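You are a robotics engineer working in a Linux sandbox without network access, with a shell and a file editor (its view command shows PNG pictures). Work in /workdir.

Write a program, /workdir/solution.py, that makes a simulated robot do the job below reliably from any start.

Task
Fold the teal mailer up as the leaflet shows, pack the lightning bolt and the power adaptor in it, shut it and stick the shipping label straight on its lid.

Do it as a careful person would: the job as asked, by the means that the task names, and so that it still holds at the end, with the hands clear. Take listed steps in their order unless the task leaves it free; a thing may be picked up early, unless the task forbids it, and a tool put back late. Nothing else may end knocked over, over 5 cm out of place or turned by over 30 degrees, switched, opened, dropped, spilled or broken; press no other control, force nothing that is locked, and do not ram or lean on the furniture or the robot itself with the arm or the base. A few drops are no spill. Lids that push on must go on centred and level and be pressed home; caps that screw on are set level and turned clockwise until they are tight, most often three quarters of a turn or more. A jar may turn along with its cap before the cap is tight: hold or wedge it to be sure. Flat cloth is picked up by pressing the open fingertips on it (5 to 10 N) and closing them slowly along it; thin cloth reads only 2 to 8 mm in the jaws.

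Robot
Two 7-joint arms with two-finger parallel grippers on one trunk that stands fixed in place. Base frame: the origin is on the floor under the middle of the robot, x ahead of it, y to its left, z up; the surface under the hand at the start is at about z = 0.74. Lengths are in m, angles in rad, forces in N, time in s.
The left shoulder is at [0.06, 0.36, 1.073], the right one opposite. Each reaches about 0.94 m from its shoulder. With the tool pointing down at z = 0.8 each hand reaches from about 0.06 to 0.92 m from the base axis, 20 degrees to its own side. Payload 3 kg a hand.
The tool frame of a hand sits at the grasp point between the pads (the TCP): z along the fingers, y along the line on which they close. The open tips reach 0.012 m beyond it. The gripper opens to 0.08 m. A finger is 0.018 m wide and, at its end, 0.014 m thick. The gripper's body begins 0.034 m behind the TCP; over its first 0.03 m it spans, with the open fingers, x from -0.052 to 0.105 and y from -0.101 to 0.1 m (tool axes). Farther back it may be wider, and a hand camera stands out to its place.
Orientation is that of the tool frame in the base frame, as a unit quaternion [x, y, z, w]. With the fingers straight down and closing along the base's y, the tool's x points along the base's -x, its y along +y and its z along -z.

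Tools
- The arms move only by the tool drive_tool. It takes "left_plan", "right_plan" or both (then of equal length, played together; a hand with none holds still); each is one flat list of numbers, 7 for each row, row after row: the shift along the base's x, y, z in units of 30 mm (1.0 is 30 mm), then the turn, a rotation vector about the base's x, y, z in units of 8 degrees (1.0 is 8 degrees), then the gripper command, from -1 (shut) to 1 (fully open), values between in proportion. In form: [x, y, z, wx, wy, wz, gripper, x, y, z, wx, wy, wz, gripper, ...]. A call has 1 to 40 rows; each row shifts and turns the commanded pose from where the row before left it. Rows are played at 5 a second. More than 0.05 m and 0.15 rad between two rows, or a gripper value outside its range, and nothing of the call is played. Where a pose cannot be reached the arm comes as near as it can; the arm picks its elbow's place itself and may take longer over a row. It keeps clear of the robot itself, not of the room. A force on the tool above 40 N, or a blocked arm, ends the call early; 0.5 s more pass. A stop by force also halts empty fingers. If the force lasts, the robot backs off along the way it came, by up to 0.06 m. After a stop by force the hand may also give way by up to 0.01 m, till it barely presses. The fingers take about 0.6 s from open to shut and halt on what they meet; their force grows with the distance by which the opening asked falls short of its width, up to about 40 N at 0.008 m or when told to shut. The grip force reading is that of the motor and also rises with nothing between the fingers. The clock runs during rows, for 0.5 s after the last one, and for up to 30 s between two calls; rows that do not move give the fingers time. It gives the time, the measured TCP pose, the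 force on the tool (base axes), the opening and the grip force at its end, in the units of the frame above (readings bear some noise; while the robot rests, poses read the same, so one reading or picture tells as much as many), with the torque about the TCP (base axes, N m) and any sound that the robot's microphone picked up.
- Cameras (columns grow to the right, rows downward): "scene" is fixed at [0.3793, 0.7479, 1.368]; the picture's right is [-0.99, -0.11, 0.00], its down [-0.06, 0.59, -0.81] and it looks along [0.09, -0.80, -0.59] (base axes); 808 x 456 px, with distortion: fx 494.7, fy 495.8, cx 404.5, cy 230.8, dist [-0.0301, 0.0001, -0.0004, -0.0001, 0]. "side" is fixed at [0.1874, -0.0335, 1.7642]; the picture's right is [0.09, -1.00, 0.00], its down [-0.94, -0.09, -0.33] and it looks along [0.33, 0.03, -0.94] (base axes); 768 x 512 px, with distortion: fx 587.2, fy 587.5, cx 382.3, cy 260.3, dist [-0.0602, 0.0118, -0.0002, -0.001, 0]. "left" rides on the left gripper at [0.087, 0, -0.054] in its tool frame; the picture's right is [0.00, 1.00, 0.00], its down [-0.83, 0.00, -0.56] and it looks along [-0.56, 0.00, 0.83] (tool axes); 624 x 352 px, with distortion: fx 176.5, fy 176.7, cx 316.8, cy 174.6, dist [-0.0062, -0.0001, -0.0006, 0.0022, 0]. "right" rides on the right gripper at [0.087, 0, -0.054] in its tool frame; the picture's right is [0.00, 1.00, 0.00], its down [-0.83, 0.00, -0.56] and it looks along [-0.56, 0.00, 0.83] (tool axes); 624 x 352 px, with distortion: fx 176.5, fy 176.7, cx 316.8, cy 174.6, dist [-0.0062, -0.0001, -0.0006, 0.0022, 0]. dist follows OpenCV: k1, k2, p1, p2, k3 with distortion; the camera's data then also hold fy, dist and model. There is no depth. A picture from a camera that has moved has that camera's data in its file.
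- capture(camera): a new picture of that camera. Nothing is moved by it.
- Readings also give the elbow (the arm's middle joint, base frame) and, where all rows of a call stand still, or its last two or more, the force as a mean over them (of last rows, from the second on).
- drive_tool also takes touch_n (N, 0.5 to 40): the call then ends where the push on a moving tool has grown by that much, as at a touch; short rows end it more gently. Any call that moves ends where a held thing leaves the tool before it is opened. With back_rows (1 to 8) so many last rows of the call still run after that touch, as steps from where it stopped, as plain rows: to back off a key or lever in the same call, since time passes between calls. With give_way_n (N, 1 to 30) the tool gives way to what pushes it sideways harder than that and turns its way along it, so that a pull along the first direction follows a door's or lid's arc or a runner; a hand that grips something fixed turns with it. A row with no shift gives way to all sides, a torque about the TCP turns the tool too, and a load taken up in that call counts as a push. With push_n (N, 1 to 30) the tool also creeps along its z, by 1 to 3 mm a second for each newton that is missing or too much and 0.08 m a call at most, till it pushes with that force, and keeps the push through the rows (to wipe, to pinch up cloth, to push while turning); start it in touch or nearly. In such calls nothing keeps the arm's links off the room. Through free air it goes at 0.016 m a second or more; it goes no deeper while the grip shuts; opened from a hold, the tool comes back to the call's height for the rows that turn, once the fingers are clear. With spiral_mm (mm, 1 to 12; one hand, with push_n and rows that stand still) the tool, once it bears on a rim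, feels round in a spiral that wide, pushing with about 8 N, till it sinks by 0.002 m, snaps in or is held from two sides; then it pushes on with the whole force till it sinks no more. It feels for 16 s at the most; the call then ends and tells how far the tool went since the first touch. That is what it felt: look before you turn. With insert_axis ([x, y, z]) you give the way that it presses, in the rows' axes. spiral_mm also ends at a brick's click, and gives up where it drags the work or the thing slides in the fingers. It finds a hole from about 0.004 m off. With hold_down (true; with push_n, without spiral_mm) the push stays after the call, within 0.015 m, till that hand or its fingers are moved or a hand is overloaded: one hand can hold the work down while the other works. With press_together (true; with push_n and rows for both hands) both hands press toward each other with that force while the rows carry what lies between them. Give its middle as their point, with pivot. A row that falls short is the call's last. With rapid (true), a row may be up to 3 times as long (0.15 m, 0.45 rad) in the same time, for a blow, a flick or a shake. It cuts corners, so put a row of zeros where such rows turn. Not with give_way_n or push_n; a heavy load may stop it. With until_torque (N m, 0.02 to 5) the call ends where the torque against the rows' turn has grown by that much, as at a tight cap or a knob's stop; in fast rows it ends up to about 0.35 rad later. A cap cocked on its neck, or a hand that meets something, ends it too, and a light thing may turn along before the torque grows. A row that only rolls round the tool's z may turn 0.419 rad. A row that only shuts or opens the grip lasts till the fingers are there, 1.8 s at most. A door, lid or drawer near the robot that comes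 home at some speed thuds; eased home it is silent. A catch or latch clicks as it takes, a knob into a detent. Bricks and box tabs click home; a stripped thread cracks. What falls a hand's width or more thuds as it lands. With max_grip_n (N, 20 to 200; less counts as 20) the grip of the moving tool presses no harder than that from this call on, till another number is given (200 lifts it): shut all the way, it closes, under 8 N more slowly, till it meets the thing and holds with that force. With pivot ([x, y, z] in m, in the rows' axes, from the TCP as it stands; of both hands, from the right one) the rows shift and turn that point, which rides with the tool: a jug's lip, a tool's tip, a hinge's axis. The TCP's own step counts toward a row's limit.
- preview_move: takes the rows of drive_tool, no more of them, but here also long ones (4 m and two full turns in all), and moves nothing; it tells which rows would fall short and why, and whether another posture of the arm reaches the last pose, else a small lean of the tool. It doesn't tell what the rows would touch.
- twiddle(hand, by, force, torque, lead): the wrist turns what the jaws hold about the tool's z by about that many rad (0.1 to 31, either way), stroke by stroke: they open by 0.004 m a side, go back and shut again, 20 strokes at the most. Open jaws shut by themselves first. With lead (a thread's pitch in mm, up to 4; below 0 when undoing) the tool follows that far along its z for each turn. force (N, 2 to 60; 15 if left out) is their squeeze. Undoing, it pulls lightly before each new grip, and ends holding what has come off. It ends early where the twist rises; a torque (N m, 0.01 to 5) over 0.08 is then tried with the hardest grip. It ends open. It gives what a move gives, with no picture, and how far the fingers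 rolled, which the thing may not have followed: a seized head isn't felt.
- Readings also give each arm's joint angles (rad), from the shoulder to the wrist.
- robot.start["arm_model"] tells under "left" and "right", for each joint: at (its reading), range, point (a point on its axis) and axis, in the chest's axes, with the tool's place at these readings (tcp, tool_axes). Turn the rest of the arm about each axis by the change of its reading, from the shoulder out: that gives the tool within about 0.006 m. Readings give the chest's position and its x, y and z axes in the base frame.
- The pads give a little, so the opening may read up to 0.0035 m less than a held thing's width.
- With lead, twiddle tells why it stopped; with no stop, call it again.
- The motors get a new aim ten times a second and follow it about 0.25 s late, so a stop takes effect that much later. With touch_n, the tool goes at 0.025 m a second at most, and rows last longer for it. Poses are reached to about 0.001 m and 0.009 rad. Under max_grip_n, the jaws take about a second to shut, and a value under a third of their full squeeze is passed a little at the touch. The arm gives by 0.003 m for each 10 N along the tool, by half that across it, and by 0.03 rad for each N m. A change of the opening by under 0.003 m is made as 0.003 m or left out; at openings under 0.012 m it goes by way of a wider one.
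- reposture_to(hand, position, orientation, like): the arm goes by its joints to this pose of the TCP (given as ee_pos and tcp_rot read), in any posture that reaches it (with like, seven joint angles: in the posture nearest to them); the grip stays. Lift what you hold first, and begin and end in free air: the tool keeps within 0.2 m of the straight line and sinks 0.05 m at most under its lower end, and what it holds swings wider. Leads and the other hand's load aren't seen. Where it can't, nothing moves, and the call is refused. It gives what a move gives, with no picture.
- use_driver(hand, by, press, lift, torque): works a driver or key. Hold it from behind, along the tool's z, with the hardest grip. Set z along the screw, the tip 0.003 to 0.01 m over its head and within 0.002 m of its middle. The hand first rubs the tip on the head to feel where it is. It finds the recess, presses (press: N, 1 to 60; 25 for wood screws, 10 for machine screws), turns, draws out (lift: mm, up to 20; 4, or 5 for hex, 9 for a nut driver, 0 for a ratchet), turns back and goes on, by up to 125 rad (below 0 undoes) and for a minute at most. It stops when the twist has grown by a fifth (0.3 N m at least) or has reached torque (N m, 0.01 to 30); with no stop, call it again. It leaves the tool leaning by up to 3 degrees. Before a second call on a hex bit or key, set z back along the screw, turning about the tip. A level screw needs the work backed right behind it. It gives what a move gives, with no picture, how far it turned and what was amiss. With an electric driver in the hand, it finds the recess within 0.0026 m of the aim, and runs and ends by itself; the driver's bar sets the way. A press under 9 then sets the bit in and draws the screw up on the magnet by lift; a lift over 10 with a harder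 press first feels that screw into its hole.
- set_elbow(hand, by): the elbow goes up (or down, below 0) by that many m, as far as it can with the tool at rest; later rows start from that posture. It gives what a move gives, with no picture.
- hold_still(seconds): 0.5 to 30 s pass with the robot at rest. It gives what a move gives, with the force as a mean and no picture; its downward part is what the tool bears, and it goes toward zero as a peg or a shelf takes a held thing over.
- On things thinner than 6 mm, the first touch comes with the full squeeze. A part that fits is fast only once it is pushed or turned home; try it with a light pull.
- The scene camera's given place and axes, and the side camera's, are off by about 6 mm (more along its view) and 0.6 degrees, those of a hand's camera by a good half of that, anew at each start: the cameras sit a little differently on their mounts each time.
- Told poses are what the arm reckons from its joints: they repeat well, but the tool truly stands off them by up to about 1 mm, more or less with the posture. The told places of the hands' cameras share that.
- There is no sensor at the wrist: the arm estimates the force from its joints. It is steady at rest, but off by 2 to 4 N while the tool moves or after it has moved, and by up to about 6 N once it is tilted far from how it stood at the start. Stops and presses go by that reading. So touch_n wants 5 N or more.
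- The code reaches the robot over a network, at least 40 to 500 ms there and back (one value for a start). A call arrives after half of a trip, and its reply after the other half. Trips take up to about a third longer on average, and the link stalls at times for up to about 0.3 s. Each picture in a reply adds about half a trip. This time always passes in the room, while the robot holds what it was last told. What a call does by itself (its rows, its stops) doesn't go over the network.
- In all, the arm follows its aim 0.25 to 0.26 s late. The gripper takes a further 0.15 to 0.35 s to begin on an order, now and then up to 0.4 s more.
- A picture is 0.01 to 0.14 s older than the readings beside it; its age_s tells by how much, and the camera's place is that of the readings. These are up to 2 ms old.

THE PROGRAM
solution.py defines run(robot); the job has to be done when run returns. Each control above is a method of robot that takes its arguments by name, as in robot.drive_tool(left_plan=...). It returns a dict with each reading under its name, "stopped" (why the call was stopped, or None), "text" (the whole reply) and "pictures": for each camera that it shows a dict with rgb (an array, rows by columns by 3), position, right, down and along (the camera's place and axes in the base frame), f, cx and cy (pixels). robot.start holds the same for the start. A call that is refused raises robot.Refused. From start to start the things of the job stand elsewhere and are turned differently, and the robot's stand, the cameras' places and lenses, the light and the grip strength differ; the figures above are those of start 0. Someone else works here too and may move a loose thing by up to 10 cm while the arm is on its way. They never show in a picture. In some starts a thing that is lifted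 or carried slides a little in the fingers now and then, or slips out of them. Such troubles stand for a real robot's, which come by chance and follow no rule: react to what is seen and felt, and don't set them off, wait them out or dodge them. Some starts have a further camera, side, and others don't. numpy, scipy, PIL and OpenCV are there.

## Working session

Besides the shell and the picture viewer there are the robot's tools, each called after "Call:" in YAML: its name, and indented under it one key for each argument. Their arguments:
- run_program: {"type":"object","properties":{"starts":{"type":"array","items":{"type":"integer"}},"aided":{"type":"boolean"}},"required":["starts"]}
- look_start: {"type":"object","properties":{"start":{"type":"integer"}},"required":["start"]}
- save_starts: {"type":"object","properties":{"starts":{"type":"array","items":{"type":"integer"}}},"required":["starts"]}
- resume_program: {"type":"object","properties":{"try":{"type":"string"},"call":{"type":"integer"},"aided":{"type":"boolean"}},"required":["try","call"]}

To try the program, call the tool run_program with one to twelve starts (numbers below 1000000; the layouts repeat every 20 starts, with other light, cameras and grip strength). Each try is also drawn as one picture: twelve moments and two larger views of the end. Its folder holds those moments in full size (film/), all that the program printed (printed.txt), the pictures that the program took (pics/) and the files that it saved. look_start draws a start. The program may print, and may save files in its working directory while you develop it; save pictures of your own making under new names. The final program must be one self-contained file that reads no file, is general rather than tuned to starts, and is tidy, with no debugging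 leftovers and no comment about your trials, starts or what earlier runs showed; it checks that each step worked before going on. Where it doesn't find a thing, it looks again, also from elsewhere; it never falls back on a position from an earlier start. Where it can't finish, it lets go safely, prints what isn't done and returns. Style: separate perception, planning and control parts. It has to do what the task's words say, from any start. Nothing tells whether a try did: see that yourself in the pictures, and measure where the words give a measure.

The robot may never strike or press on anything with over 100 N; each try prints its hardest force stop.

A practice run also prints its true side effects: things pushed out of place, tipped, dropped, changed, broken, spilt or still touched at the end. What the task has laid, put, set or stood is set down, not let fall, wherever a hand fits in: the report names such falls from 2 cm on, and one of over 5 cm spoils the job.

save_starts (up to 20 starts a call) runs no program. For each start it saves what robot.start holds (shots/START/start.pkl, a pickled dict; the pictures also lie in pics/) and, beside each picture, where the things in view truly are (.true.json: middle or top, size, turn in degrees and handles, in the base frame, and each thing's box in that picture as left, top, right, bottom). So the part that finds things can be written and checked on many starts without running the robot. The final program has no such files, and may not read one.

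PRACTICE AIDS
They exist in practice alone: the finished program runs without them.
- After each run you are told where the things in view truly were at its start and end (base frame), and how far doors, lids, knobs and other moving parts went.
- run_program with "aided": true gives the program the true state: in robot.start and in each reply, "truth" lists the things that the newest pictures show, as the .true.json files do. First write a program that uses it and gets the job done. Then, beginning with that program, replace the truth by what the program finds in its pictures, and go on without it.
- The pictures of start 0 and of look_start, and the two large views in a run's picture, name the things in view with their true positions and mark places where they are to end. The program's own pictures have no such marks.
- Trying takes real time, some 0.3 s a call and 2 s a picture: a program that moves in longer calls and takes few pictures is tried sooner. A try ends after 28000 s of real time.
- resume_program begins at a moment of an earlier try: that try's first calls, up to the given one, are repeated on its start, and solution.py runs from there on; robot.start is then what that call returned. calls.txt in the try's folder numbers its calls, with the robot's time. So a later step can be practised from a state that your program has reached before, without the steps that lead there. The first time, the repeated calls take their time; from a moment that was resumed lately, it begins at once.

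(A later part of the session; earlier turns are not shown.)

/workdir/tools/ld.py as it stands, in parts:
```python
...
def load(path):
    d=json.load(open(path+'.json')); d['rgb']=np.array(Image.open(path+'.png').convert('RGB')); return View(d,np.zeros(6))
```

Call:
resume_program:
  try: "104_start414"
  call: 158
  aided: true

```text
start 414: the program ran to its end; ended at 351 s after 47 calls; force stops 0; side effects: order box front is still touched; order box left back ear is still touched; picture: runs/106_start414/film.png
truly, at the start (base frame, m): teal mailer middle [0.344, -0.038, 0.741], turned -87.0 degrees; lightning bolt middle [0.399, 0.246, 0.748], turned 169.0 degrees; teal mailer inside top [0.348, -0.038, 0.743], turned -87.0 degrees; power adaptor middle [0.559, 0.179, 0.751], turned -84.0 degrees; shipping label middle [0.541, -0.337, 0.815], turned -114.0 degrees; label feeder middle [0.576, -0.353, 0.777], turned -114.0 degrees; teal mailer right lid wing middle [0.524, -0.135, 0.741], turned to 0.0 degrees (shut 90.0, open 0.0); teal mailer right back ear middle [0.436, -0.149, 0.741], turned to 0.0 degrees (shut 90.0, open 0.0); teal mailer right inner wall middle [0.354, -0.232, 0.741], turned to 0.0 degrees (shut 90.0, open 0.0); teal mailer right wall top middle [0.352, -0.198, 0.741], turned to 0.0 degrees (shut 90.0, open 0.0); teal mailer left lid wing middle [0.513, 0.076, 0.741], turned to 0.0 degrees (shut 90.0, open 0.0); teal mailer right outer wall middle [0.35, -0.163, 0.741], turned to -0.0 degrees (shut 90.0, open 0.0); teal mailer lid middle [0.518, -0.029, 0.741], turned to -0.0 degrees (shut 90.0, open 0.0); teal mailer back wall middle [0.432, -0.034, 0.741], turned to -0.0 degrees (shut 90.0, open 0.0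); pink neon reel middle [0.825, 0.28, 0.758], turned 12.0 degrees; teal mailer left back ear middle [0.425, 0.081, 0.741], turned to 0.0 degrees (shut 90.0, open 0.0)
truly, at the end (base frame, m): teal mailer middle [0.476, 0.009, 0.742], turned -90.0 degrees; lightning bolt middle [0.66, 0.296, 0.748], turned 90.0 degrees; teal mailer inside top [0.48, 0.009, 0.743], turned -90.0 degrees; power adaptor middle [0.684, 0.117, 0.751], turned -1.0 degrees; shipping label middle [0.541, -0.337, 0.815], turned -114.0 degrees; teal mailer left outer wall middle [0.477, 0.134, 0.742], turned to 0.1 degrees (shut 90.0, open 0.0); teal mailer left back ear middle [0.532, 0.077, 0.774], turned to 150.2 degrees (shut 90.0, open 0.0); teal mailer right front ear middle [0.416, -0.106, 0.772], turned to -0.8 degrees (shut 90.0, open 0.0); teal mailer front wall middle [0.417, 0.009, 0.773], turned to 85.0 degrees (shut 90.0, open 0.0); teal mailer left front ear middle [0.443, 0.102, 0.774], turned to 82.7 degrees (shut 90.0, open 0.0); teal mailer left wall top middle [0.477, 0.169, 0.742], turned to -0.1 degrees (shut 90.0, open 0.0); teal mailer left lid wing middle [0.571, 0.114, 0.854], turned to 0.0 degrees (shut 90.0, open 0.0); teal mailer left inner wall middle [0.477, 0.203, 0.742], turned to 0.1 degrees (shut 90.0, open 0.0); teal mailer right outer wall middle [0.476, -0.116, 0.742], turned to 0.1 degrees (shut 90.0, open 0.0); teal mailer back wall middle [0.544, 0.008, 0.771], turned to 69.3 degrees (shut 90.0, open 0.0); teal mailer right wall top middle [0.475, -0.151, 0.742], turned to 0.0 degrees (shut 90.0, open 0.0)
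truly, parts that move: teal mailer right lid wing turns from 90 (shut) to 0 (open) degrees: 0 at the start, -0.7 to 0 on the way, -0.5 at the end; teal mailer right back ear turns from 90 (shut) to 0 (open) degrees: 0 at the start, -17 to 0 on the way, -3.6 at the end; teal mailer right inner wall turns from 90 (shut) to 0 (open) degrees: 0 at the start, 0 to 0 on the way, 0 at the end; teal mailer right wall top turns from 90 (shut) to 0 (open) degrees: 0 at the start, 0 to 0 on the way, 0 at the end; teal mailer left lid wing turns from 90 (shut) to 0 (open) degrees: 0 at the start, 0 to 0 on the way, 0 at the end; teal mailer right outer wall turns from 90 (shut) to 0 (open) degrees: -0 at the start, -0 to 0.1 on the way, 0.1 at the end; teal mailer lid turns from 90 (shut) to 0 (open) degrees: -0 at the start, -0 to 5.6 on the way, 5.2 at the end; teal mailer back wall turns from 90 (shut) to 0 (open) degrees: -0 at the start, -0.2 to 144 on the way, 69.3 at the end
start [ 66.3 -75.6  50.5] 90.0 [0.658, 0.202, 0.751] 0.0
up [174.6 -59.9 122.4] 89.83791869503706 [0.658, 0.202, 0.751] 0.0
step [204.7 125.8 103.2] 108.33017772827831 [0.658, 0.202, 0.751] 0.0
step [179.6 125.9  53.1] 108.16014572805344 [0.684, 0.117, 0.751] -1.0
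step [155.3 125.9  53.2] 108.33017772827831 [0.684, 0.117, 0.751] -1.0
step [152.6 111.5  52.9] 108.33017772827831 [0.684, 0.117, 0.751] -1.0
step [159.8  92.6  51.6] 114.96368793193997 [0.684, 0.117, 0.751] -1.0
step [172.4  66.7  46.9] 144.89409008601896 [0.684, 0.117, 0.751] -1.0
step [172.6  46.8  42.5] 160.10291852030053 [0.684, 0.117, 0.751] -1.0
step [167.8  29.5  40.4] 172.45149416000888 [0.684, 0.117, 0.751] -1.0
step [158.7  17.9  40.4] -177.2693192134444 [0.684, 0.117, 0.751] -1.0
step [146.9  11.6  39.7] -170.20852341457032 [0.684, 0.117, 0.751] -1.0
step [135.9  13.6  39.7] -168.64856611104514 [0.684, 0.117, 0.751] -1.0
step [126.4  14.5  41. ] -168.03660461591926 [0.684, 0.117, 0.751] -1.0
step [118.1  22.1  43.6] -168.19960116545033 [0.684, 0.117, 0.751] -1.0
step [111.8  31.3  45.4] -168.3613292571841 [0.684, 0.117, 0.751] -1.0
```

```bash
cd /workdir; grep -H -E "TROUBLE.*(left the tool|slipped|fell short|between the jaws)" runs/0[7-9]*/dbg.txt runs/10*/dbg.txt | sed 's/J\[[^]]*\]//g; s/runs.//; s/.dbg.txt//' | cut -c1-170 | while read l; do r=${l%%:*}; n=$(echo "$l" | sed 's/.*#\([0-9]*\) .*/\1/'); st=$(awk -v n=$n '/====/{split($2,a,"#"); if (a[2]+0<=n) s=$4" "$5" "$6} END{print s}' runs/$r/dbg.txt); echo "[$st] $l"; done | grep -E "^\[(packing|making)"; grep -H Trouble runs/09[89]*/printed.txt runs/08[46]*/printed.txt | sed 's/runs.//; s/.printed.txt:Trouble in//' | cut -c1-150
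```

```text
[making room 0:] 073_start5:43 #30 TROUBLE stopped in row 5 (left hand): the held thing left the tool: l[-265.8 -146.5  142.3] w30.0 F[ 0.3 -1.2 -0.1]  r[264.6 -39.  349.8] w0.0 F[ 0.  -0
[packing the lightning] 074_start10:481 #228 TROUBLE a hand fell short of its pose: l[-336.3 -117.    89.2] w70.0 F[-0.   0.7  0.5]  r[185.5   1.6 330.7] w0.0 F[-0.6 -1.9  2.7]  box[1. 1. 1.] -9
[packing the lightning] 079_start11:542 #250 TROUBLE stopped in row 5 (left hand): the held thing left the tool: l[-352.8  217.6  136.8] w0.0 F[ 0.5 -0.1  1.1]  r[185.    4.2 331.5] w0.0 F[-0.6
[packing the lightning] 080_start10:522 #264 TROUBLE a hand fell short of its pose: l[-335.2 -117.2   89.5] w69.7 F[1.  0.6 1.3]  r[185.1   1.4 330.3] w0.0 F[-0.9 -1.2 -1.2]  box[1. 1. 1.] -90/0
[making room 0:] 085_start17:45 #30 TROUBLE stopped in row 5 (left hand): the held thing left the tool: l[-248.7  211.9  142.5] w18.2 F[ 0.4  0.  -1.1]  r[ 195.3 -234.1  349.7] w0.0 F[ 1.
[making room 0:] 095_start213:48 #31 TROUBLE stopped in row 5 (left hand): the held thing left the tool: l[-223.   310.   111.4] w7.3 F[-0.3  0.6  1.4]  r[192.8   8.8 349.4] w0.0 F[ 2.1 -
[making room 0:] 095_start214:79 #51 TROUBLE stopped in row 4 (left hand): the held thing left the tool: l[-206.   223.8  122.4] w0.0 F[-1.5  3.1  0.6]  r[194.   37.3 350.1] w0.0 F[ 0.2
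[packing the lightning] 102_start310:508 #250 TROUBLE a hand fell short of its pose: l[-336.  -117.2   89. ] w69.9 F[ 0.5  1.8 -0.3]  r[184.8   0.  330.8] w0.0 F[0.5 0.9 0.6]  box[-1. -0.  1.] -
[making room 0:] 102_start313:86 #54 TROUBLE stopped in row 4 (left hand): the held thing left the tool: l[-283.5  151.2  142.8] w27.4 F[ 2.6  0.2 -0.9]  r[190.8   9.2 349.5] w0.0 F[-0.4
098_start302 making room: stopped in row 3 (left hand): the held thing left the tool
098_start302 making room: the lightning bolt is not where it was
098_start310 packing the lightning bolt: a hand fell short of its pose
098_start312 packing the power adaptor: stopped in row 11 (left hand): the held thing left the tool
098_start314 making room: the power adaptor is not where it was
099_start304 making room: the lightning bolt is not where it was
099_start306 standing the walls up: stopped in row 9 (right hand): the force on the tool passed its limit at 40 N (the readings are from after the sto
099_start316 making room: stopped in row 5 (left hand): the held thing left the tool
084_start102 making room: stopped in row 2 (left hand): the arm was blocked (arm near the robot's body)
084_start109 raising the front wall: the front edge does not come up
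086_start210 packing the lightning bolt: a hand fell short of its pose
086_start210 packing the lightning bolt: a hand fell short of its pose
086_start213 raising the front wall: the front edge does not come up
086_start213 raising the front wall: a hand fell short of its pose
086_start213 raising the front wall: a hand fell short of its pose
086_start213 raising the front wall: a hand fell short of its pose
086_start213 shutting the lid: stopped in row 8 (right hand): the force on the tool passed its limit at 43 N (the readings are from after the stop)
086_start213 shutting the lid: stopped in row 8 (right hand): the force on the tool passed its limit at 44 N (the readings are from after the stop)
086_start213 looking: the teal mailer is nowhere to be seen
086_start213 looking: the teal mailer is nowhere to be seen
086_start214 packing the power adaptor: the power adaptor is nowhere to be seen
086_start214 packing the power adaptor: the power adaptor is nowhere to be seen
086_start214 packing the power adaptor: the power adaptor is nowhere to be seen
086_start214 packing the power adaptor: the power adaptor is nowhere to be seen
086_start214 packing the power adaptor: the power adaptor is nowhere to be seen
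086_start215 raising the front wall: the front edge does not come up
086_start215 shutting the lid: stopped in row 8 (right hand): the force on the tool passed its limit at 45 N (the readings are from after the stop)
086_start215 shutting the lid: stopped in row 8 (right hand): the force on the tool passed its limit at 45 N (the readings are from after the stop)
086_start215 shutting the lid: stopped in row 8 (right hand): the force on the tool passed its limit at 45 N (the readings are from after the stop)
086_start215 shutting the lid: stopped in row 8 (right hand): the force on the tool passed its limit at 44 N (the readings are from after the stop)
086_start215 looking: the teal mailer is nowhere to be seen
086_start215 looking: the teal mailer is nowhere to be seen
086_start218 shutting the lid: stopped in row 7 (right hand): the force on the tool passed its limit at 40 N (the readings are from after the stop)
086_start219 raising the back wall: stopped in row 7 (right hand): the held thing left the tool
086_start219 packing the power adaptor: stopped in row 4 (left hand): the held thing left the tool
```

```bash
cd /workdir; grep -A14 "==== packing the lightning bolt 0" runs/102_start310/dbg.txt | cut -c1-250; python3 - <<'P'
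import pickle,numpy as np
np.set_printoptions(precision=2,suppress=True,linewidth=200)
L=pickle.load(open('/workdir/runs/102_start310/log.pkl','rb'))
print(L[0][2]['arm_model']['left']['range'])
for i in range(240,282):
    n,k,r=L[i]
    if n in('drive_tool','reposture_to'): print(i,n,len(k.get('left_plan',[]))//7,np.array(r['left_ee_pos'])*1000,np.array(r['left_joint angles']),[l[:150] for l in r['text'].split('\n') if 'reach' in l or 'stopped' in l or 'short' in l])
P
```

```text
491 #239 ==== packing the lightning bolt 0:
496 #243 find lightning bolt 0: sup 0.86 at(309,344,-86) err(-0.6,-1.8,1.3)
506 #249 hover 110: sup 0.75 at(310,343,-85) err(0.3,-3.0,1.6)
508 #250 TROUBLE a hand fell short of its pose: l[-336.  -117.2   89. ] w69.9 F[ 0.5  1.8 -0.3] J[-2.   0.2  1.8  3.  -0.7  0.2 -0.6] r[184.8   0.  330.8] w0.0 F[0.5 0.9 0.6] J[-1.3  1.4  1.9  2.4 -1.   1.3 -0.4] box[-1. -0.  1.] -90/0 b=89 f=89 l=4
515 #257 look: sup 0.91 at(474,10,-90) err(0.2,-0.7,0.2) EST b=90 f=90 l=3 TRUE b=89 f=89 l=4
515 #257 ==== packing the lightning bolt 1:
520 #261 find lightning bolt 0: sup 0.83 at(310,343,-86) err(-0.3,-2.6,1.2)
535 #268 hover 110: sup 0.70 at(311,343,-85) err(0.5,-3.0,2.0)
541 #271 hover 40: sup 0.68 at(310,344,-86) err(0.2,-2.3,1.2)
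545 #273 gripped: l[-335.  -163.3   18.3] w40.2 F[-0.6 -0.3  0.4] J[ 0.1  0.3  0.2  2.8  2.2  0.  -2.9] box[-1. -0.  1.] -90/0 b=89 f=89 l=4
549 #277 confirm: sup 0.96 at(475,12,-90) err(0.6,1.3,0.0) EST b=90 f=90 l=3 TRUE b=89 f=89 l=4
553 #280 held [ 1.7 -2.  -2. ]: l[-20.3   0.4  97.5] w40.2 F[-0.6 -1.1 -1.3] J[-1.5 -0.5  2.3  2.3  0.8  0.5 -0.2] sup 0.60 at(478,28,-45) err(4.9,-3.8,0.3)
558 #283 low: l[-22.7  -1.5  36.7] w40.2 F[-0.7  1.4 -0.2] J[-1.7 -0.6  2.5  2.3  0.9  0.4 -0.3] box[-1. -0.  1.] -90/0 b=89 f=89 l=4
562 #288 packed: l[-20.2 -24.6 122.6] w70.2 F[ 0.1  0.8 -0.9] J[-1.4 -0.4  2.2  2.4  0.7  0.5 -0.1] sup 0.77 at(474,31,-44) err(1.5,-2.0,0.6)
572 #294 look: sup 0.90 at(474,10,-90) err(0.2,-0.7,0.3) EST b=90 f=90 l=4 TRUE b=89 f=89 l=4
[[-2.86234, 2.86234], [-1.72788, 1.72788], [-2.86234, 2.86234], [0.10472, 3.03687], [-2.86234, 2.86234], [-0.57596, 3.12414], [-3.64774, 2.07694]]
243 drive_tool 14 [ 475.3  196.  1070.7] [-1.44  1.28  1.95  2.43 -0.91  1.25 -0.55] []
244 drive_tool 2 [ 475.3  195.5 1070.7] [-1.43  1.28  1.94  2.43 -0.91  1.25 -0.55] []
245 drive_tool 5 [439.8 346.5 912.2] [-1.84  1.14  1.69  2.71 -1.26  1.12 -0.19] []
246 drive_tool 2 [389.4 346.2 862.2] [-2.04  0.47  1.76  2.92 -0.94  0.46 -0.41] []
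249 drive_tool 3 [356.1 345.8 829. ] [-2.05  0.2   1.8   3.03 -0.7   0.15 -0.58] ["left hand out of reach, approached as far as the arm can: row 2 (row 2: the arm would meet the robot's body; short by 0.019 m and 0.0 rad)"]
250 drive_tool 4 [356.2 346.2 831.6] [-2.09  0.22  1.83  3.03 -0.72  0.17 -0.56] []
251 drive_tool 5 [350.7 355.  930.7] [-2.46  0.85  2.19  3.02 -0.82  0.83 -0.5 ] []
252 drive_tool 3 [ 350.6  354.2 1060.1] [-2.35  1.18  2.41  2.82 -0.63  1.32 -0.46] []
253 reposture_to 0 [ 475.1  195.1 1070.2] [-1.4   1.36  1.95  2.42 -0.97  1.31 -0.5 ] []
257 drive_tool 14 [ 390.4  230.2 1089.1] [-1.75  0.97  2.32  2.57 -0.67  1.4   0.97] []
261 drive_tool 14 [ 474.   195.5 1070. ] [-1.4   1.37  1.95  2.43 -0.97  1.31 -0.51] []
262 drive_tool 1 [ 473.9  195.4 1070. ] [-1.4   1.37  1.95  2.43 -0.97  1.31 -0.5 ] []
263 reposture_to 0 [ 475.   194.8 1069.7] [ 1.58 -1.01 -1.18  2.46 -0.68  1.06 -0.71] []
264 drive_tool 5 [439.  344.6 912.1] [ 1.23 -0.78 -1.39  2.74 -1.    0.82 -0.34] []
265 drive_tool 2 [389.4 344.6 862.1] [ 1.16 -0.56 -1.44  2.9  -1.03  0.53 -0.34] []
268 drive_tool 3 [319.8 344.4 792.4] [-0.22  0.12  0.56  2.96  1.47  0.   -2.16] []
271 drive_tool 4 [310.1 344.8 758.4] [ 0.07  0.3   0.2   2.77  2.18  0.01 -2.94] []
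272 drive_tool 2 [309.9 344.8 758.3] [ 0.07  0.3   0.2   2.78  2.18  0.01 -2.94] []
273 drive_tool 6 [408.9 345.2 882.7] [-0.56 -0.25  0.69  2.89  0.58  0.45 -1.44] []
274 drive_tool 6 [403.9 260.  882. ] [-0.56 -0.29  1.    2.89  0.66  0.39 -0.5 ] []
277 drive_tool 11 [474.5  30.6 837.5] [-1.54 -0.53  2.29  2.31  0.77  0.49 -0.16] []
280 drive_tool 1 [472.5  32.9 832.5] [-1.55 -0.53  2.31  2.32  0.78  0.48 -0.18] []
281 drive_tool 4 [472.6  32.3 793.1] [-1.66 -0.61  2.44  2.28  0.88  0.42 -0.25] []
```

```bash
cd /workdir; ls; wc -l src/*.py; cat b.sh final.sh
```

```text
__pycache__
b.sh
dry.sh
final.sh
old
p.sh
pics
runs
shots
solution.py
src
start0
tools
view
    78 src/card.py
   179 src/ctl.py
    60 src/dev.py
   136 src/geo.py
   795 src/job.py
   771 src/jobx.py
     1 src/m1.py
    12 src/main.py
   416 src/plan.py
   315 src/see.py
    13 src/t1.py
    15 src/t2.py
    33 src/t3.py
    19 src/t4.py
    18 src/t5.py
  2861 total
#!/bin/bash
# usage: b.sh part...   (concatenates src/part.py into solution.py)
cd /workdir; : > solution.py; for p in "$@"; do cat src/$p.py >> solution.py; done; python3 -m py_compile solution.py && echo built
#!/bin/bash
cd /workdir; cat src/{geo,card,see,plan,ctl,job,main}.py | grep -v '^ *dbg(' | cat -s > /tmp/f0.py
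python3 - <<'P'
import re
s=''.join(open(f'/workdir/src/{n}.py').read() for n in 'geo card see plan ctl job main'.split())
s=''.join(l for l in s.splitlines(True) if not l.strip().startswith('dbg('))
s=re.sub(r'\n{4,}','\n\n\n',s)
open('/workdir/solution.py','w').write(s.strip('\n')+'\n')
P
python3 -m py_compile solution.py && echo built final; grep -c dbg solution.py; wc -l solution.py
```

```bash
cd /workdir; cat src/job.py
```

```text
# ======================================================================================
# Control: the job
# ======================================================================================

# A step is tried until `done` holds. `expect` gives the creases that it should leave.
Step = namedtuple("Step", "name act expect done")
ATTEMPTS = 7
SEEN = 0.55       # the least support for a fit to be trusted
GLIMPSED = 0.35   # the same where the thing is partly hidden
LOOSE = 12.0      # the least angle of the front wall at which a finger gets under it


def rolled(name):
    return {f"{name} {part}": 90.0 for part in ("front ear", "back ear", "outer", "top", "inner")}


class Job:
    def __init__(self, robot):
        self.arms = Arms(robot)
        self.eyes = Eyes(robot)
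        self.troubles = (Trouble, robot.Refused)
        self.mailer = {"z": TABLE}   # its state, as last seen
        self.places = {}             # the goods and the label
        self.packed = set()
        self.locked = set()          # the sides whose tabs have clicked home
        self.labelled = self.smoothed = False
        self.edge = self.left_end = self.sites = None
        self.attempt = 0

    @property
    def box(self):
        return place_of(self.mailer)

    def crease(self, name):
        return self.mailer.get(name, 0.0)

    def lid_angle(self):
        return self.crease("back") + self.crease("lid")

    # ---- looking

    def overview(self, number=0):
        self.arms.bring({hand: (lookout(side, number), self.arms.joints(hand)) for side, hand in HAND.items()})
        return self.eyes.views()

    def find(self, name, state, views=None):
        """Searches the whole table for a thing, from one lookout after another."""
        for number in range(3):
            views = views if views and number == 0 else self.overview(number)
            found = discover(SHAPES[name], state, views)
            dbg(self, f'find {name} {number}', est=(name, found))
            if found["support"] > (GLIMPSED if name == MAILER and not self.sites else SEEN):
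                return toward_feeder(found, views) if name == LABEL else found
        raise Trouble(f"the {name} is nowhere to be seen")

    def locate(self, item, views=None):
        self.places[item.name] = place_of(self.find(item.name, {"z": TABLE}, views))

    def survey(self):
        """Calibrates the cameras on the flat sheet, finds the things, and chooses where to work."""
        overview = self.overview()
        self.mailer = self.find(MAILER, {"z": TABLE}, overview)
        self.stand_back()
        views = overview + self.eyes.views()
        self.arms.go_both({hand: [watch(side, self.box.origin, 120, 140, 10)] for side, hand in HAND.items()})
        self.mailer = self.eyes.calibrate(self.mailer, views + self.eyes.views())
        dbg(self, f'calibrated {self.eyes.mounts}', est=(MAILER, self.mailer))
        if self.mailer["support"] < 0.8:
            raise Trouble("the views of the sheet do not agree")
        for item in ITEMS:
            self.locate(item, overview)
        self.places[LABEL] = place_of(self.find(LABEL, {"z": TABLE + FEEDER_HEIGHT}, overview))
        self.edge, self.left_end = table_edges(overview)
        self.sites = choose_sites(self.edge, self.places[LABEL])
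        dbg(self, f'edge {self.edge} {self.left_end} sites {[site.origin[:2] for site in self.sites]}')

    def watching(self, hand):
        return watch(SIDE[hand], self.box.origin)

    def stand_back(self, left=ELBOW_OUT, right=ELBOW_OUT):
        self.arms.bring({"left": (self.watching("left"), left), "right": (self.watching("right"), right)})

    def held_creases(self):
        """The creases that the locked sides hold. Both together also hold the front and back walls square."""
        held = {name: angle for side in self.locked for name, angle in rolled(HAND[side]).items()}
        return {**held, "front": 89.5, "back": 89.5} if len(self.locked) == 2 else held

    def look(self, expect=None):
        """Measures the mailer from both sides, and also from the front if its wings are in question."""
        held = self.held_creases()
        self.mailer.update(held)
        expect = {name: angle for name, angle in (expect or {}).items() if name not in held}
        springy = {"front": 3.0, "back": 3.0, "lid": 3.0, "tuck": 8.0} if self.crease("back") > 30 else {}
        spreads = {name: spread for name, spread in springy.items() if name not in held}
        spreads.update(ON_TABLE, **dict.fromkeys(expect, 20.0))
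        self.stand_back()
        views = self.eyes.views()
        if "left wing" in expect or "right wing" in expect:
            views += self.overview()
        guesses = [{**self.mailer, **expect}] + [self.mailer] * bool(expect)
        fit = best_fit(SHAPES[MAILER], guesses, spreads, views)
        dbg(self, 'look', est=(MAILER, fit))
        if fit["support"] < SEEN:
            self.mailer = self.find(MAILER, self.mailer)
            self.stand_back()
            fit = best_fit(SHAPES[MAILER], [self.mailer, {**self.mailer, **expect}], spreads, self.eyes.views())
        self.mailer = fit

    def has_moved(self, *hands):
        """A quick look at the mailer from where the hands are, which takes note if it is elsewhere."""
        fit = best_fit(SHAPES[MAILER], [self.mailer], ON_TABLE, self.eyes.views(*hands))
        dbg(self, 'confirm', est=(MAILER, fit))
        moved = np.linalg.norm(self.box.local(place_of(fit).origin)) > 12
        if moved:
            self.mailer = fit
        return moved

    def confirm(self):
        """A last look before the hands touch the mailer."""
        if self.has_moved():
            raise Trouble("the mailer has moved")

    # ---- making room

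    def sheet_site(self):
        return room_for_front(self.box, self.places[LABEL], self.edge)

    def in_the_way(self):
        zones = busy_zones(self.sites, self.sheet_site())
        return [item for item in ITEMS if gap(footprint(item, self.places[item.name]), zones) < 4]

    def clear_site(self):
        """Moves those of the goods aside that lie where the hands will need room."""
        for item in self.in_the_way():
            views, zones = self.overview(), busy_zones(self.sites, self.sheet_site()) + [(self.box, SHEET)]
            zones += [finger_room(other, self.places[other.name]) for other in ITEMS if other != item]
            self.locate(item, views)
            own = [(self.places[item.name], [outskirts(item, 15)])]
            for goal, points in waiting_places(item, zones, self.sites.home):
                if points[:, 1].max() < self.left_end and all(gap(point[None], own) == 0 for point in points[~bare(points, views)]):
                    break
            else:
                raise Trouble(f"there is no room for the {item.name}")
            dbg(self, f'{item.name} to {goal.origin} {goal.yaw}')
            goal = handy(item, goal)
            with self.carrying(item, goal):
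                self.put_down(item, goal)

    def slide_sheet(self):
        """Slides the flat sheet away from the feeder, under two open fingers. It lags behind them."""
        arms, frame, shift = self.arms, self.box, self.sheet_site().origin - self.box.origin
        hand = HAND[self.near_side()]
        start = Pose(frame.origin + (TIP + CARD + 1) * UP, attitude(-90 * SIDE[hand]), 80.0)
        arms.go(hand, shifted(start, 110 * UP))
        self.confirm()
        arms.go(hand, shifted(start, 5 * UP))
        if not arms.touch(hand, -11 * UP):
            raise Trouble("the sheet is not under the hand")
        pressing = shifted(arms.told[hand], -1.5 * UP)
        arms.go(hand, 0.5, pressing, 1.5, shifted(pressing, 1.4 * shift))
        dbg(self, 'slid', hand)
        arms.let_up(hand)
        self.mailer.update(zip("xyz", frame.origin + shift))

    # ---- the front and back walls

    def near_side(self):
        """The side whose hand reaches the middle of the mailer best."""
        return 1 if self.box.origin[1] < 130 else -1

    def front_side(self):
        """The side on which the front wall lies."""
        return 1 if cos(self.box.yaw) > -0.05 else -1

    def drag_edge(self, frame, edge, floor, clearance):
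        """Pushes the fingertips against the front edge, against the other hand's pull, and drags it up by friction.

        Returns whether they jammed, and the y at which the edge was felt."""
        arms, lifter, holder = self.arms, HAND[frame.side], HAND[-frame.side]

        def felt(hand):
            return (arms.force(hand) @ frame.axes)[1]

        y, z, pull = edge + 2.5, floor + clearance, 4.0
        paths = {lifter: [15.0, edge_push(frame, edge - 5, 12), edge_push(frame, edge - 5, 4),
                          1.0, edge_push(frame, edge - 5, z), 0.8, edge_push(frame, y, z)],
                 holder: [3.0, sheet_hold(frame, floor + CARD + 1), 1.0, sheet_hold(frame, floor - 6, pull)]}
        for _ in range(6):
            if arms.move(paths, step=0.8):
                return True, max(edge, self.nail(frame)[1])
            dbg(self, 'in', lifter, holder)
            if -felt(lifter) > 10.5:
                break
            y += np.clip((12.5 + felt(lifter)) / 2, 0.8, 3.0)
            pull += np.clip((7 - felt(holder)) / 3, 0, 2)
            paths = {lifter: [edge_push(frame, y, z)], holder: [sheet_hold(frame, floor - 6, pull)]}
        edge = self.nail(frame)[1] + 1.0
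        arc = [edge_push(frame, y + WALL * (1 - cos(angle)), z + WALL * sin(angle)) for angle in range(4, 49, 4)]
        return bool(arms.move({lifter: arc})), edge

    def nail(self, frame):
        """Where the edge of the fingertips that lift the front wall is."""
        return frame.local(self.arms.measured(HAND[frame.side]).pos) + attitude(-90) @ NAIL

    def loosen_front(self, frame, edge):
        """Bends the front wall until it stays far enough up for a finger to get under it. Returns the y of its edge."""
        arms, lifter, holder = self.arms, HAND[frame.side], HAND[-frame.side]
        arms.go_both({holder: [sheet_hold(frame, 20, -30)], lifter: [edge_push(frame, -90, 7)]})
        if not arms.touch(lifter, -9 * UP):
            raise Trouble("the sheet is not under the hand")
        floor, clearance = self.nail(frame)[2] - CARD, 0.3
        arms.go(lifter, edge_push(frame, -90, 12), edge_push(frame, edge - 5, 12))
        arms.go(holder, sheet_hold(frame, 8))
        for _ in range(6):
            jammed, edge = self.drag_edge(frame, edge, floor, clearance)
            dbg(self, 'top', lifter, holder)
            arms.go(lifter, edge_push(frame, edge - 5, self.nail(frame)[2] + 2), step=15)
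            guesses = [{**self.mailer, "front": angle} for angle in (3.0, 22.0)]
            fit = best_fit(SHAPES[MAILER], guesses, {"x": 4.0, "y": 4.0, "yaw": 1.5, "front": 8.0}, self.eyes.views())
            dbg(self, 'rest', est=(MAILER, fit))
            if fit["front"] > LOOSE:
                return edge
            arms.let_up(holder, 12)
            clearance += 0.4 if jammed else -0.3
        raise Trouble("the front edge does not come up")

    def raise_front(self):
        """One hand holds the sheet down. The other gets under the front wall and bends it over."""
        arms, frame = self.arms, self.box.mirrored(self.front_side())
        lifter, holder, edge = HAND[frame.side], HAND[-frame.side], -HALF_DEPTH - WALL
        ways = {holder: [sheet_hold(frame, 220, -60), sheet_hold(frame, 120, -30)],
                lifter: [edge_push(frame, -125, 220), edge_push(frame, -100, 120)]}
        arms.ready({holder: [self.watching(holder), *ways[holder], sheet_hold(frame, 0)],
                    lifter: [self.watching(lifter), *ways[lifter], edge_push(frame, edge - 5, 0), behind_front(frame, edge, 110)]},
                   self.attempt // 2)
        arms.go_both(ways)
        self.confirm()
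        if self.crease("front") < LOOSE:
            edge = self.loosen_front(frame, edge)
        else:
            arms.go_both({holder: [sheet_hold(frame, 8), 2.0, sheet_hold(frame, -3)], lifter: [edge_push(frame, edge - 5, 60)]})
        arms.go(lifter, edge_push(frame, edge - 5, 7), *[behind_front(frame, edge, angle) for angle in range(20, 111, 5)], step=15)
        arms.wait(3)
        dbg(self, 'over', lifter, holder)
        arms.go(lifter, *[behind_front(frame, edge, angle) for angle in range(100, 54, -10)])
        arms.go_both({lifter: [shifted(arms.told[lifter], frame.axes @ (0, -10, 90)), edge_push(frame, -125, 220)],
                      holder: [sheet_hold(frame, 10), sheet_hold(frame, 140), sheet_hold(frame, 230, -60)]})

    def plan_carry(self):
        """The hand, grasp and first posture with the most ease to carry the sheet to its site."""
        options, wall = [], self.crease("front")
        for side, hand in HAND.items():
            frame = self.box.mirrored(side)
            hanging = Place((450, 20, TABLE + CARRY), -90, side, SLOPE)
            for cost, grasp in ((0, (60, 0)), (0.04, (60, 180)), (0.08, (-30, 0)), (0.12, (-30, 180))):
                path = [shifted(wall_pinch(frame, grasp, wall, 40, 130), 160 * UP), *carry_path(frame, grasp, wall, hanging)]
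                joints, ease = self.arms.reach[hand].follow(path[::-1], ELBOW_WIDE - np.radians([0] * 6 + [grasp[1]]))
                options.append((min(ease, 0.2) - cost - 0.03 * (side != self.front_side()), frame, grasp, hanging, path, joints))
        return sorted(options, key=lambda option: -option[0])[self.attempt // 2][1:]

    def begin_back(self):
        """Carries the sheet to its site, and bends its back crease while it hangs in the air."""
        arms, wall = self.arms, self.crease("front")
        frame, grasp, hanging, path, joints = self.plan_carry()
        carrier, bender = HAND[frame.side], HAND[-frame.side]
        dbg(self, f'carry {carrier} {grasp} {joints}')
        arms.bring({bender: (aside(-frame.side, hanging.origin), ELBOW_UP)})
        arms.bring({carrier: (path[0], joints)}, 0.1)
        arms.go(carrier, wall_pinch(frame, grasp, wall, 40, 130))
        self.confirm()
        arms.go(carrier, wall_pinch(frame, grasp, wall, 40))
        arms.pinch(carrier, "the front wall")
        try:
            arms.go(carrier, 8.0, path[2], 20.0, *path[3:], turn=4)
            dbg(self, 'carried', carrier)
            arms.swing_elbow(carrier, ELBOW_WIDE)
            dbg(self, 'swung', carrier)
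            self.bend_back(hanging.mirrored(-frame.side))
        finally:
            self.lay_down(self.sites.laying.mirrored(frame.side), grasp)

    def bend_back(self, frame):
        arms, hand = self.arms, HAND[frame.side]
        arms.go(hand, shifted(wing_pinch(frame, 0, 80, 130), 100 * UP))
        guess = {**self.mailer, **state_of(frame), "front": HANGING, "back": 0.0}
        fit = best_fit(SHAPES[MAILER], [guess], {**ON_TABLE, "z": 20.0, "pitch": 6.0, "roll": 6.0, "back": 5.0}, self.eyes.views(hand))
        dbg(self, f'hanging {place_of(fit).origin - frame.origin} {np.array([fit[k] for k in ("yaw", "pitch", "roll", "back")])} {fit["support"]:.2f}', hand, est=(MAILER, fit))
< truncated lines 289-511 >
...em_grasp(item, place, 30, 0))
        self.release(item, place, item.grip_z + 0.5)
        self.places[item.name] = place

    def slid(self, item, place):
        """How far the held item has slid from `place`, where it would be had it stayed put in the jaws."""
        fit = best_fit(SHAPES[item.name], [state_of(place)], {"x": 8.0, "y": 8.0, "z": 4.0, "yaw": 3.0}, self.eyes.views("left"))
        dbg(self, f'held {place_of(fit).origin - place.origin}', 'left', est=(item.name, fit))
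        if not self.holds(item):
            raise Trouble(f"the {item.name} has slipped out")
        return place_of(fit).origin - place.origin if fit["support"] > GLIMPSED else np.zeros(3)

    def spot(self, item):
        return Place(self.box.point((*item.spot, 0)), self.box.yaw + item.turn)

    def inside(self, place):
        return gap(place.origin[None], [(self.box, INSIDE)]) == 0

    def pack(self, item):
        arms, hand = self.arms, "left"

        def above(x, y, z, width=0):
            return shifted(item_grasp(item, self.spot(item), z, width), self.box.axes @ (x, y, 0))

        self.locate(item)
        if not self.inside(self.places[item.name]):
            self.stand_back()
            with self.carrying(item, self.spot(item)):
                arms.go(hand, above(-230, -70, 130))
                self.has_moved("right")
                arms.go(hand, above(0, -50, 130), 20.0, above(0, -25, 90), above(0, 0, 85))
                spot = self.spot(item)
                slid = self.slid(item, Place(spot.origin + (85 - item.grip_z) * UP, spot.yaw))
                goal = Place(spot.origin - (*slid[:2], 0), spot.yaw)
                arms.go(hand, item_grasp(item, goal, 80, 0))
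                self.release(item, goal, 24.5)
            arms.go(hand, above(0, -25, 110, 70))
            fit = best_fit(SHAPES[item.name], [{**state_of(spot), "z": TABLE + CARD}], ON_TABLE, self.eyes.views(hand))
            dbg(self, 'packed', hand, est=(item.name, fit))
            arms.go(hand, above(0, -50, 130, 70), above(-230, -70, 130, 70))
            if fit["support"] < 0.3 or not self.inside(place_of(fit)):
                raise Trouble(f"the {item.name} is not seen in the box")
        self.packed.add(item)

    # ---- shutting

    def hold_rim(self, frame):
        """Sets the hand opposite the frame's side just over the front wall's top edge."""
        holder = HAND[-frame.side]
        self.arms.go(holder, shifted(rim_press(frame, 100, 170), frame.axes @ (0, -20, 0)), rim_press(frame, 40))
        self.confirm()
        self.arms.go(holder, rim_press(frame, 4), step=10)

    def leave_rim(self, frame):
        holder = HAND[-frame.side]
        self.arms.let_up(holder, 11)
        self.arms.go(holder, rim_press(frame, 40), rim_press(frame, 70, 170))

    def crease_tuck(self):
        arms, frame, hand, holder = self.arms, self.box.mirrored(-1), "left", "right"
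        first = self.crease("tuck")
        self.stand_back(left=ELBOW_UP)
        self.hold_rim(frame)
        arms.go(hand, shifted(tuck_pinch(frame, first, 60, 130), 40 * UP), tuck_pinch(frame, first, 60, 40),
                15.0, tuck_pinch(frame, first, 60))
        arms.pinch(hand, "the tuck flap")
        arms.hold_down(holder, 22)
        arms.go(hand, *[tuck_pinch(frame, tuck, 0) for tuck in np.linspace(first, 125, 27)[1:]])
        arms.wait(3)
        dbg(self, 'tuck', hand, holder)
        arms.go(hand, *[tuck_pinch(frame, tuck, 0) for tuck in range(120, 69, -5)])
        arms.grip(hand, 30)
        arms.go(hand, 10.0, tuck_pinch(frame, 70, 30, 40), 45.0, shifted(tuck_pinch(frame, 20, 30, 150), 40 * UP))
        self.leave_rim(frame)

    def crease_wing(self, side):
        arms, frame, hand, holder = self.arms, self.box.mirrored(side), HAND[side], HAND[-side]
        first = max(0.0, self.crease(hand + " wing"))
        around = wing_grasp(frame, first, -first, 60, back_off=28.5)
        self.hold_rim(frame)
        arms.go(hand, shifted(around, frame.axes @ (110, 0, 60)), 20.0, around)
        arms.pinch(hand, "the lid's wing")
        arms.hold_down(holder, 22)
        arms.go(hand, *[wing_grasp(frame, angle, -angle, 0) for angle in np.linspace(first, 60, 13)[1:]])
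        arms.wait(3)
        keys = (60, -58, 10), (64, -52, 20), (70, -44, 32), (78, -36, 42), (86, -28, 46), (98, -20, 46)
        arms.go(hand, *[wing_grasp(frame, *key) for key in keys], turn=4, loose=True)
        arms.swing_elbow(hand, ELBOW_OUT)   # or the wrist may flip over on the way out
        arms.wait(2)
        dbg(self, 'wing', hand, holder)
        away = wing_grasp(frame, 45, 0, 70)
        arms.go(hand, 10.0, wing_grasp(frame, 80, -10, 50), away, 45.0, shifted(away, frame.axes @ (130, 0, 60)), loose=True)
        self.leave_rim(frame)

    def overfold_wings(self):
        """Folds both wings flat against the lid at once, so that they spring back to about square."""
        frames = {hand: self.box.mirrored(side) for side, hand in HAND.items()}

        def both(path, **options):
            self.arms.go_both({hand: path(frame) for hand, frame in frames.items()}, **options)

        self.stand_back()
        both(lambda f: [shifted(wing_cage(f, 200, 28, 10), 40 * UP), wing_cage(f, 160, 28, 10)])
        self.confirm()
        both(lambda f: [wing_cage(f, 130, 28, 10), 6.0, wing_cage(f, 76, 28, 10)])
        both(lambda f: [wing_cage(f, *key) for key in ((64, 26), (58, 16), (57, 11), (57, 11))], step=2, loose=True)
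        self.arms.wait(3)
        dbg(self, 'flat', 'left', 'right')
        both(lambda f: [2.0, wing_cage(f, 60, 31), wing_cage(f, 76, 31, 4), 6.0, wing_cage(f, 110, 31, 10),
                        45.0, shifted(wing_cage(f, 200, 31, 10), 60 * UP)], loose=True)

    def tuck_in(self, box):
        """Folds the lid and its tuck flap between the jaws, until the end of the flap is behind the front wall.

        Then the jaws widen as the hind finger pushes the lid down, or its end would wedge between them."""
        arms, hand, least = self.arms, HAND[box.side], (self.lid_angle(), self.crease("tuck"))
        ready = corner_grasp(box, 0, least, 10)
        arms.go(hand, shifted(ready, box.axes @ (190, 20, 90)), shifted(ready, box.axes @ (0, 20, 50)))
        self.confirm()
        arms.go(hand, 15.0, ready, corner_grasp(box, 0, least))
        arms.go(hand, *[corner_grasp(box, stage, least) for stage in np.arange(0.25, 8.1, 0.25)], loose=True)
        dbg(self, 'tucked', hand)
        keys = (161, -9, 62), (163, -6, 68), (166, -3, 74), (170, 0, 79), (182, 6, 79)
        arms.go(hand, *[lid_push(box, *key) for key in keys], step=1, turn=1, loose=True)
        dbg(self, 'down', hand)
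        arms.go(hand, shifted(arms.told[hand], 25 * UP), box.pose((0, -35, TOP_Z + 25), 0))

    def shut_lid(self):
        arms, box = self.arms, self.box.mirrored(self.near_side())
        hand = HAND[box.side]
        self.stand_back()
        arms.go(HAND[-box.side], watch(-box.side, box.origin, 305))
        if self.lid_angle() < 150:
            self.tuck_in(box)
        else:
            arms.go(hand, box.pose((0, -35, TOP_Z + 70), 0))
        arms.go(hand, box.pose((0, -35, TOP_Z + 4), 0), step=4)
        arms.press(hand, 10, 10)
        dbg(self, 'pressed', hand)
        arms.let_up(hand, 30)

    # ---- labelling

    def see_label(self, guess, spreads, *hands):
        fit = best_fit(SHAPES[LABEL], [state_of(guess)], spreads, self.eyes.views(*hands))
        dbg(self, f'label {guess.local(place_of(fit).origin)} {np.array([fit[k] for k in ("yaw", "pitch", "roll")])}', est=(LABEL, fit))
        return place_of(fit) if fit["support"] > SEEN else None

    def label_spot(self):
        return Place(self.box.point((*LABEL_SPOT, TOP_Z + MID)), self.box.yaw)

    def approach_label(self):
        """Brings the right hand before the label's free end, and returns the heading that it will hold it with."""
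        arms, hand, spot, options = self.arms, "right", self.label_spot(), []
        for cost, heading in ((0, 0), (0.05, 180)):
            path = sum(label_ways(self.places[LABEL], spot, heading), [])
            rated = arms.reach[hand].postures(path, arms.joints(hand), 60)
            options += [(rating - cost, heading, path[0], joints) for rating, joints in rated]
        if not options:
            raise Trouble("the label is out of reach")
        _, heading, first, joints = sorted(options, key=lambda option: -option[0])[self.attempt // 2 % len(options)]
        dbg(self, f'label heading {heading} {_:.2f} {joints}')
        arms.bring({"left": (watch(-1, self.box.origin, 230), ELBOW_OUT), hand: (first, joints)})
        for number in (1, 2):
            arms.go(hand, label_ways(self.places[LABEL], spot, heading).looking[number])
            seen = self.see_label(self.places[LABEL], ON_TABLE, hand)
            if seen is None:
                self.places[LABEL] = place_of(self.find(LABEL, {"z": TABLE + FEEDER_HEIGHT}))
                raise Trouble("the label is not where it was")
            self.places[LABEL] = seen
        return heading

    def take_label(self):
        """Peels the label off its feeder, and returns the heading that it is held with."""
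        arms, hand, heading = self.arms, "right", self.approach_label()
        ways = label_ways(self.places[LABEL], self.label_spot(), heading)
        arms.go(hand, *ways.lifting, step=5.0)
        dbg(self, 'at label', hand)
        for _ in range(2):
            if arms.grip(hand, 0) < 2.5:
                break
            dbg(self, 'TROUBLE crumpled', hand)
            arms.grip(hand, 14)
            arms.move({hand: [shifted(backed(arms.told[hand], 3), 2 * UP)]}, loose=True)
        dbg(self, 'pinched', hand)
        arms.grip(hand, 0)
        arms.move({hand: ways.peeling}, step=5.0, loose=True)
        if self.see_label(self.places[LABEL], {"x": 3.0, "y": 3.0, "yaw": 2.0}, hand) is not None:
            raise Trouble("the label is still on its feeder")
        return heading

    def stick_label(self):
        """Lays the label on from its far end. The left hand pins it, or the glue would hold it to a finger."""
        arms, hand, helper = self.arms, "right", "left"
        heading = self.take_label()
        self.has_moved(helper)
        spot = self.label_spot()
        ways = label_ways(self.places[LABEL], spot, heading)
        arms.move({hand: ways.over[:1]}, loose=True)
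        arms.move({hand: [10.0, ways.over[1], 2.0, *ways.laying]}, loose=True)
        dbg(self, 'laid', hand)
        arms.go(helper, label_dab(spot, -100, 60, 160), label_dab(spot, 0, 45, 60), 10.0, label_dab(spot, 0, 38, 4))
        arms.hold_down(helper, 10)
        dbg(self, 'pinned', hand, helper)
        self.labelled = True
        arms.go(hand, *ways.leaving[:-1], 30.0, ways.leaving[-1], step=2, loose=True)
        arms.let_up(helper, 12)
        arms.go(helper, label_dab(spot, 0, 45, 60), label_dab(spot, -100, 60, 160))
        arms.go(hand, spot.pose((170, -40, 150), heading, (0, -15)))

    def smooth_label(self):
        """Presses the label on all over."""
        arms, hand, spot = self.arms, HAND[self.near_side()], self.label_spot()
        spot = self.see_label(spot, ON_TABLE)
        if spot is None:
            raise Trouble("the label is not seen on the lid")
        spot = spot.mirrored(SIDE[hand])
        arms.go_both({HAND[-spot.side]: [watch(-spot.side, spot.origin, 305)], hand: [spot.pose((0, 34, 60), 0)]})
        for y in (32, 11, -11, -32):
            for x in (-16, 16):
                arms.go(hand, spot.pose((x, y, 8), 0), 3.0, spot.pose((x, y, 1), 0))
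                arms.press(hand, 8, 6)
                dbg(self, 'dab', hand)
                arms.let_up(hand, 12)
        self.stand_back()
        self.smoothed = self.see_label(self.label_spot(), ON_TABLE) is not None

    # ---- the whole

    def steps(self):
        def reached(**least):
            return lambda: all(self.crease(name.replace("_", " ")) >= angle for name, angle in least.items())

        def side(number, *sites):
            name = HAND[number]
            return Step(f"rolling the {name} side", lambda: self.make_side(number, *(getattr(self.sites, site) for site in sites)),
                        {**rolled(name), "front": 88.0, "back": 88.0},
                        lambda: number in self.locked and self.crease(name + " outer") > 75)

        def packing(item):
            return Step(f"packing the {item.name}", lambda: self.pack(item), {}, lambda: item in self.packed)

        def wing(number):
            name = HAND[number] + " wing"
            return Step(f"creasing the {name}", lambda: self.crease_wing(number), {name: 54.0}, lambda: self.crease(name) > 40)

        return [
            Step("finding the things", self.survey, None, lambda: self.sites),
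            Step("making room", self.clear_site, {}, lambda: not self.in_the_way()),
            Step("sliding the sheet clear", self.slide_sheet, {},
                 lambda: np.linalg.norm(self.sheet_site().origin - self.box.origin) < 15),
            Step("raising the front wall", self.raise_front, {"front": 60.0}, reached(front=45)),
            Step("raising the back wall", self.begin_back, {"back": 57.0, "front": 60.0}, reached(back=45)),
            Step("standing the walls up", self.overfold_walls, {"front": 82.0, "back": 79.0}, reached(front=75, back=73)),
            side(-1, "left", "left"), side(1, "right", "home"), packing(BOLT), packing(ADAPTOR),
            Step("creasing the tuck flap", self.crease_tuck, {"tuck": 67.0}, reached(tuck=55)),
            wing(-1), wing(1),
            Step("squaring the wings", self.overfold_wings, {"left wing": 92.0, "right wing": 92.0},
                 reached(left_wing=80, right_wing=80)),
            Step("shutting the lid", self.shut_lid, {"lid": 90.0, "tuck": 89.0}, reached(lid=78)),
            Step("laying the label on", self.stick_label, {}, lambda: self.labelled),
            Step("pressing the label on", self.smooth_label, {}, lambda: self.smoothed),
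        ]

    def guarded(self, name, act):
        """Tells whether an action ran through. If it did not, the hands let go."""
        try:
            act()
            return True
        except self.troubles as trouble:
            print(f"Trouble in {name}: {trouble}")
            dbg(self, f'TROUBLE {trouble}', 'left', 'right')
            self.arms.withdraw()
            return False

    def perform(self, step):
        """Tries a step until it is seen to be done, and tells whether it is."""
        for self.attempt in range(ATTEMPTS):
            if step.done():
                return True
            dbg(self, f'==== {step.name} {self.attempt}')
            self.guarded(step.name, step.act)
            if step.expect is not None and not any(self.guarded("looking", lambda: self.look(step.expect)) for _ in range(2)):
                return False
        return step.done()
```

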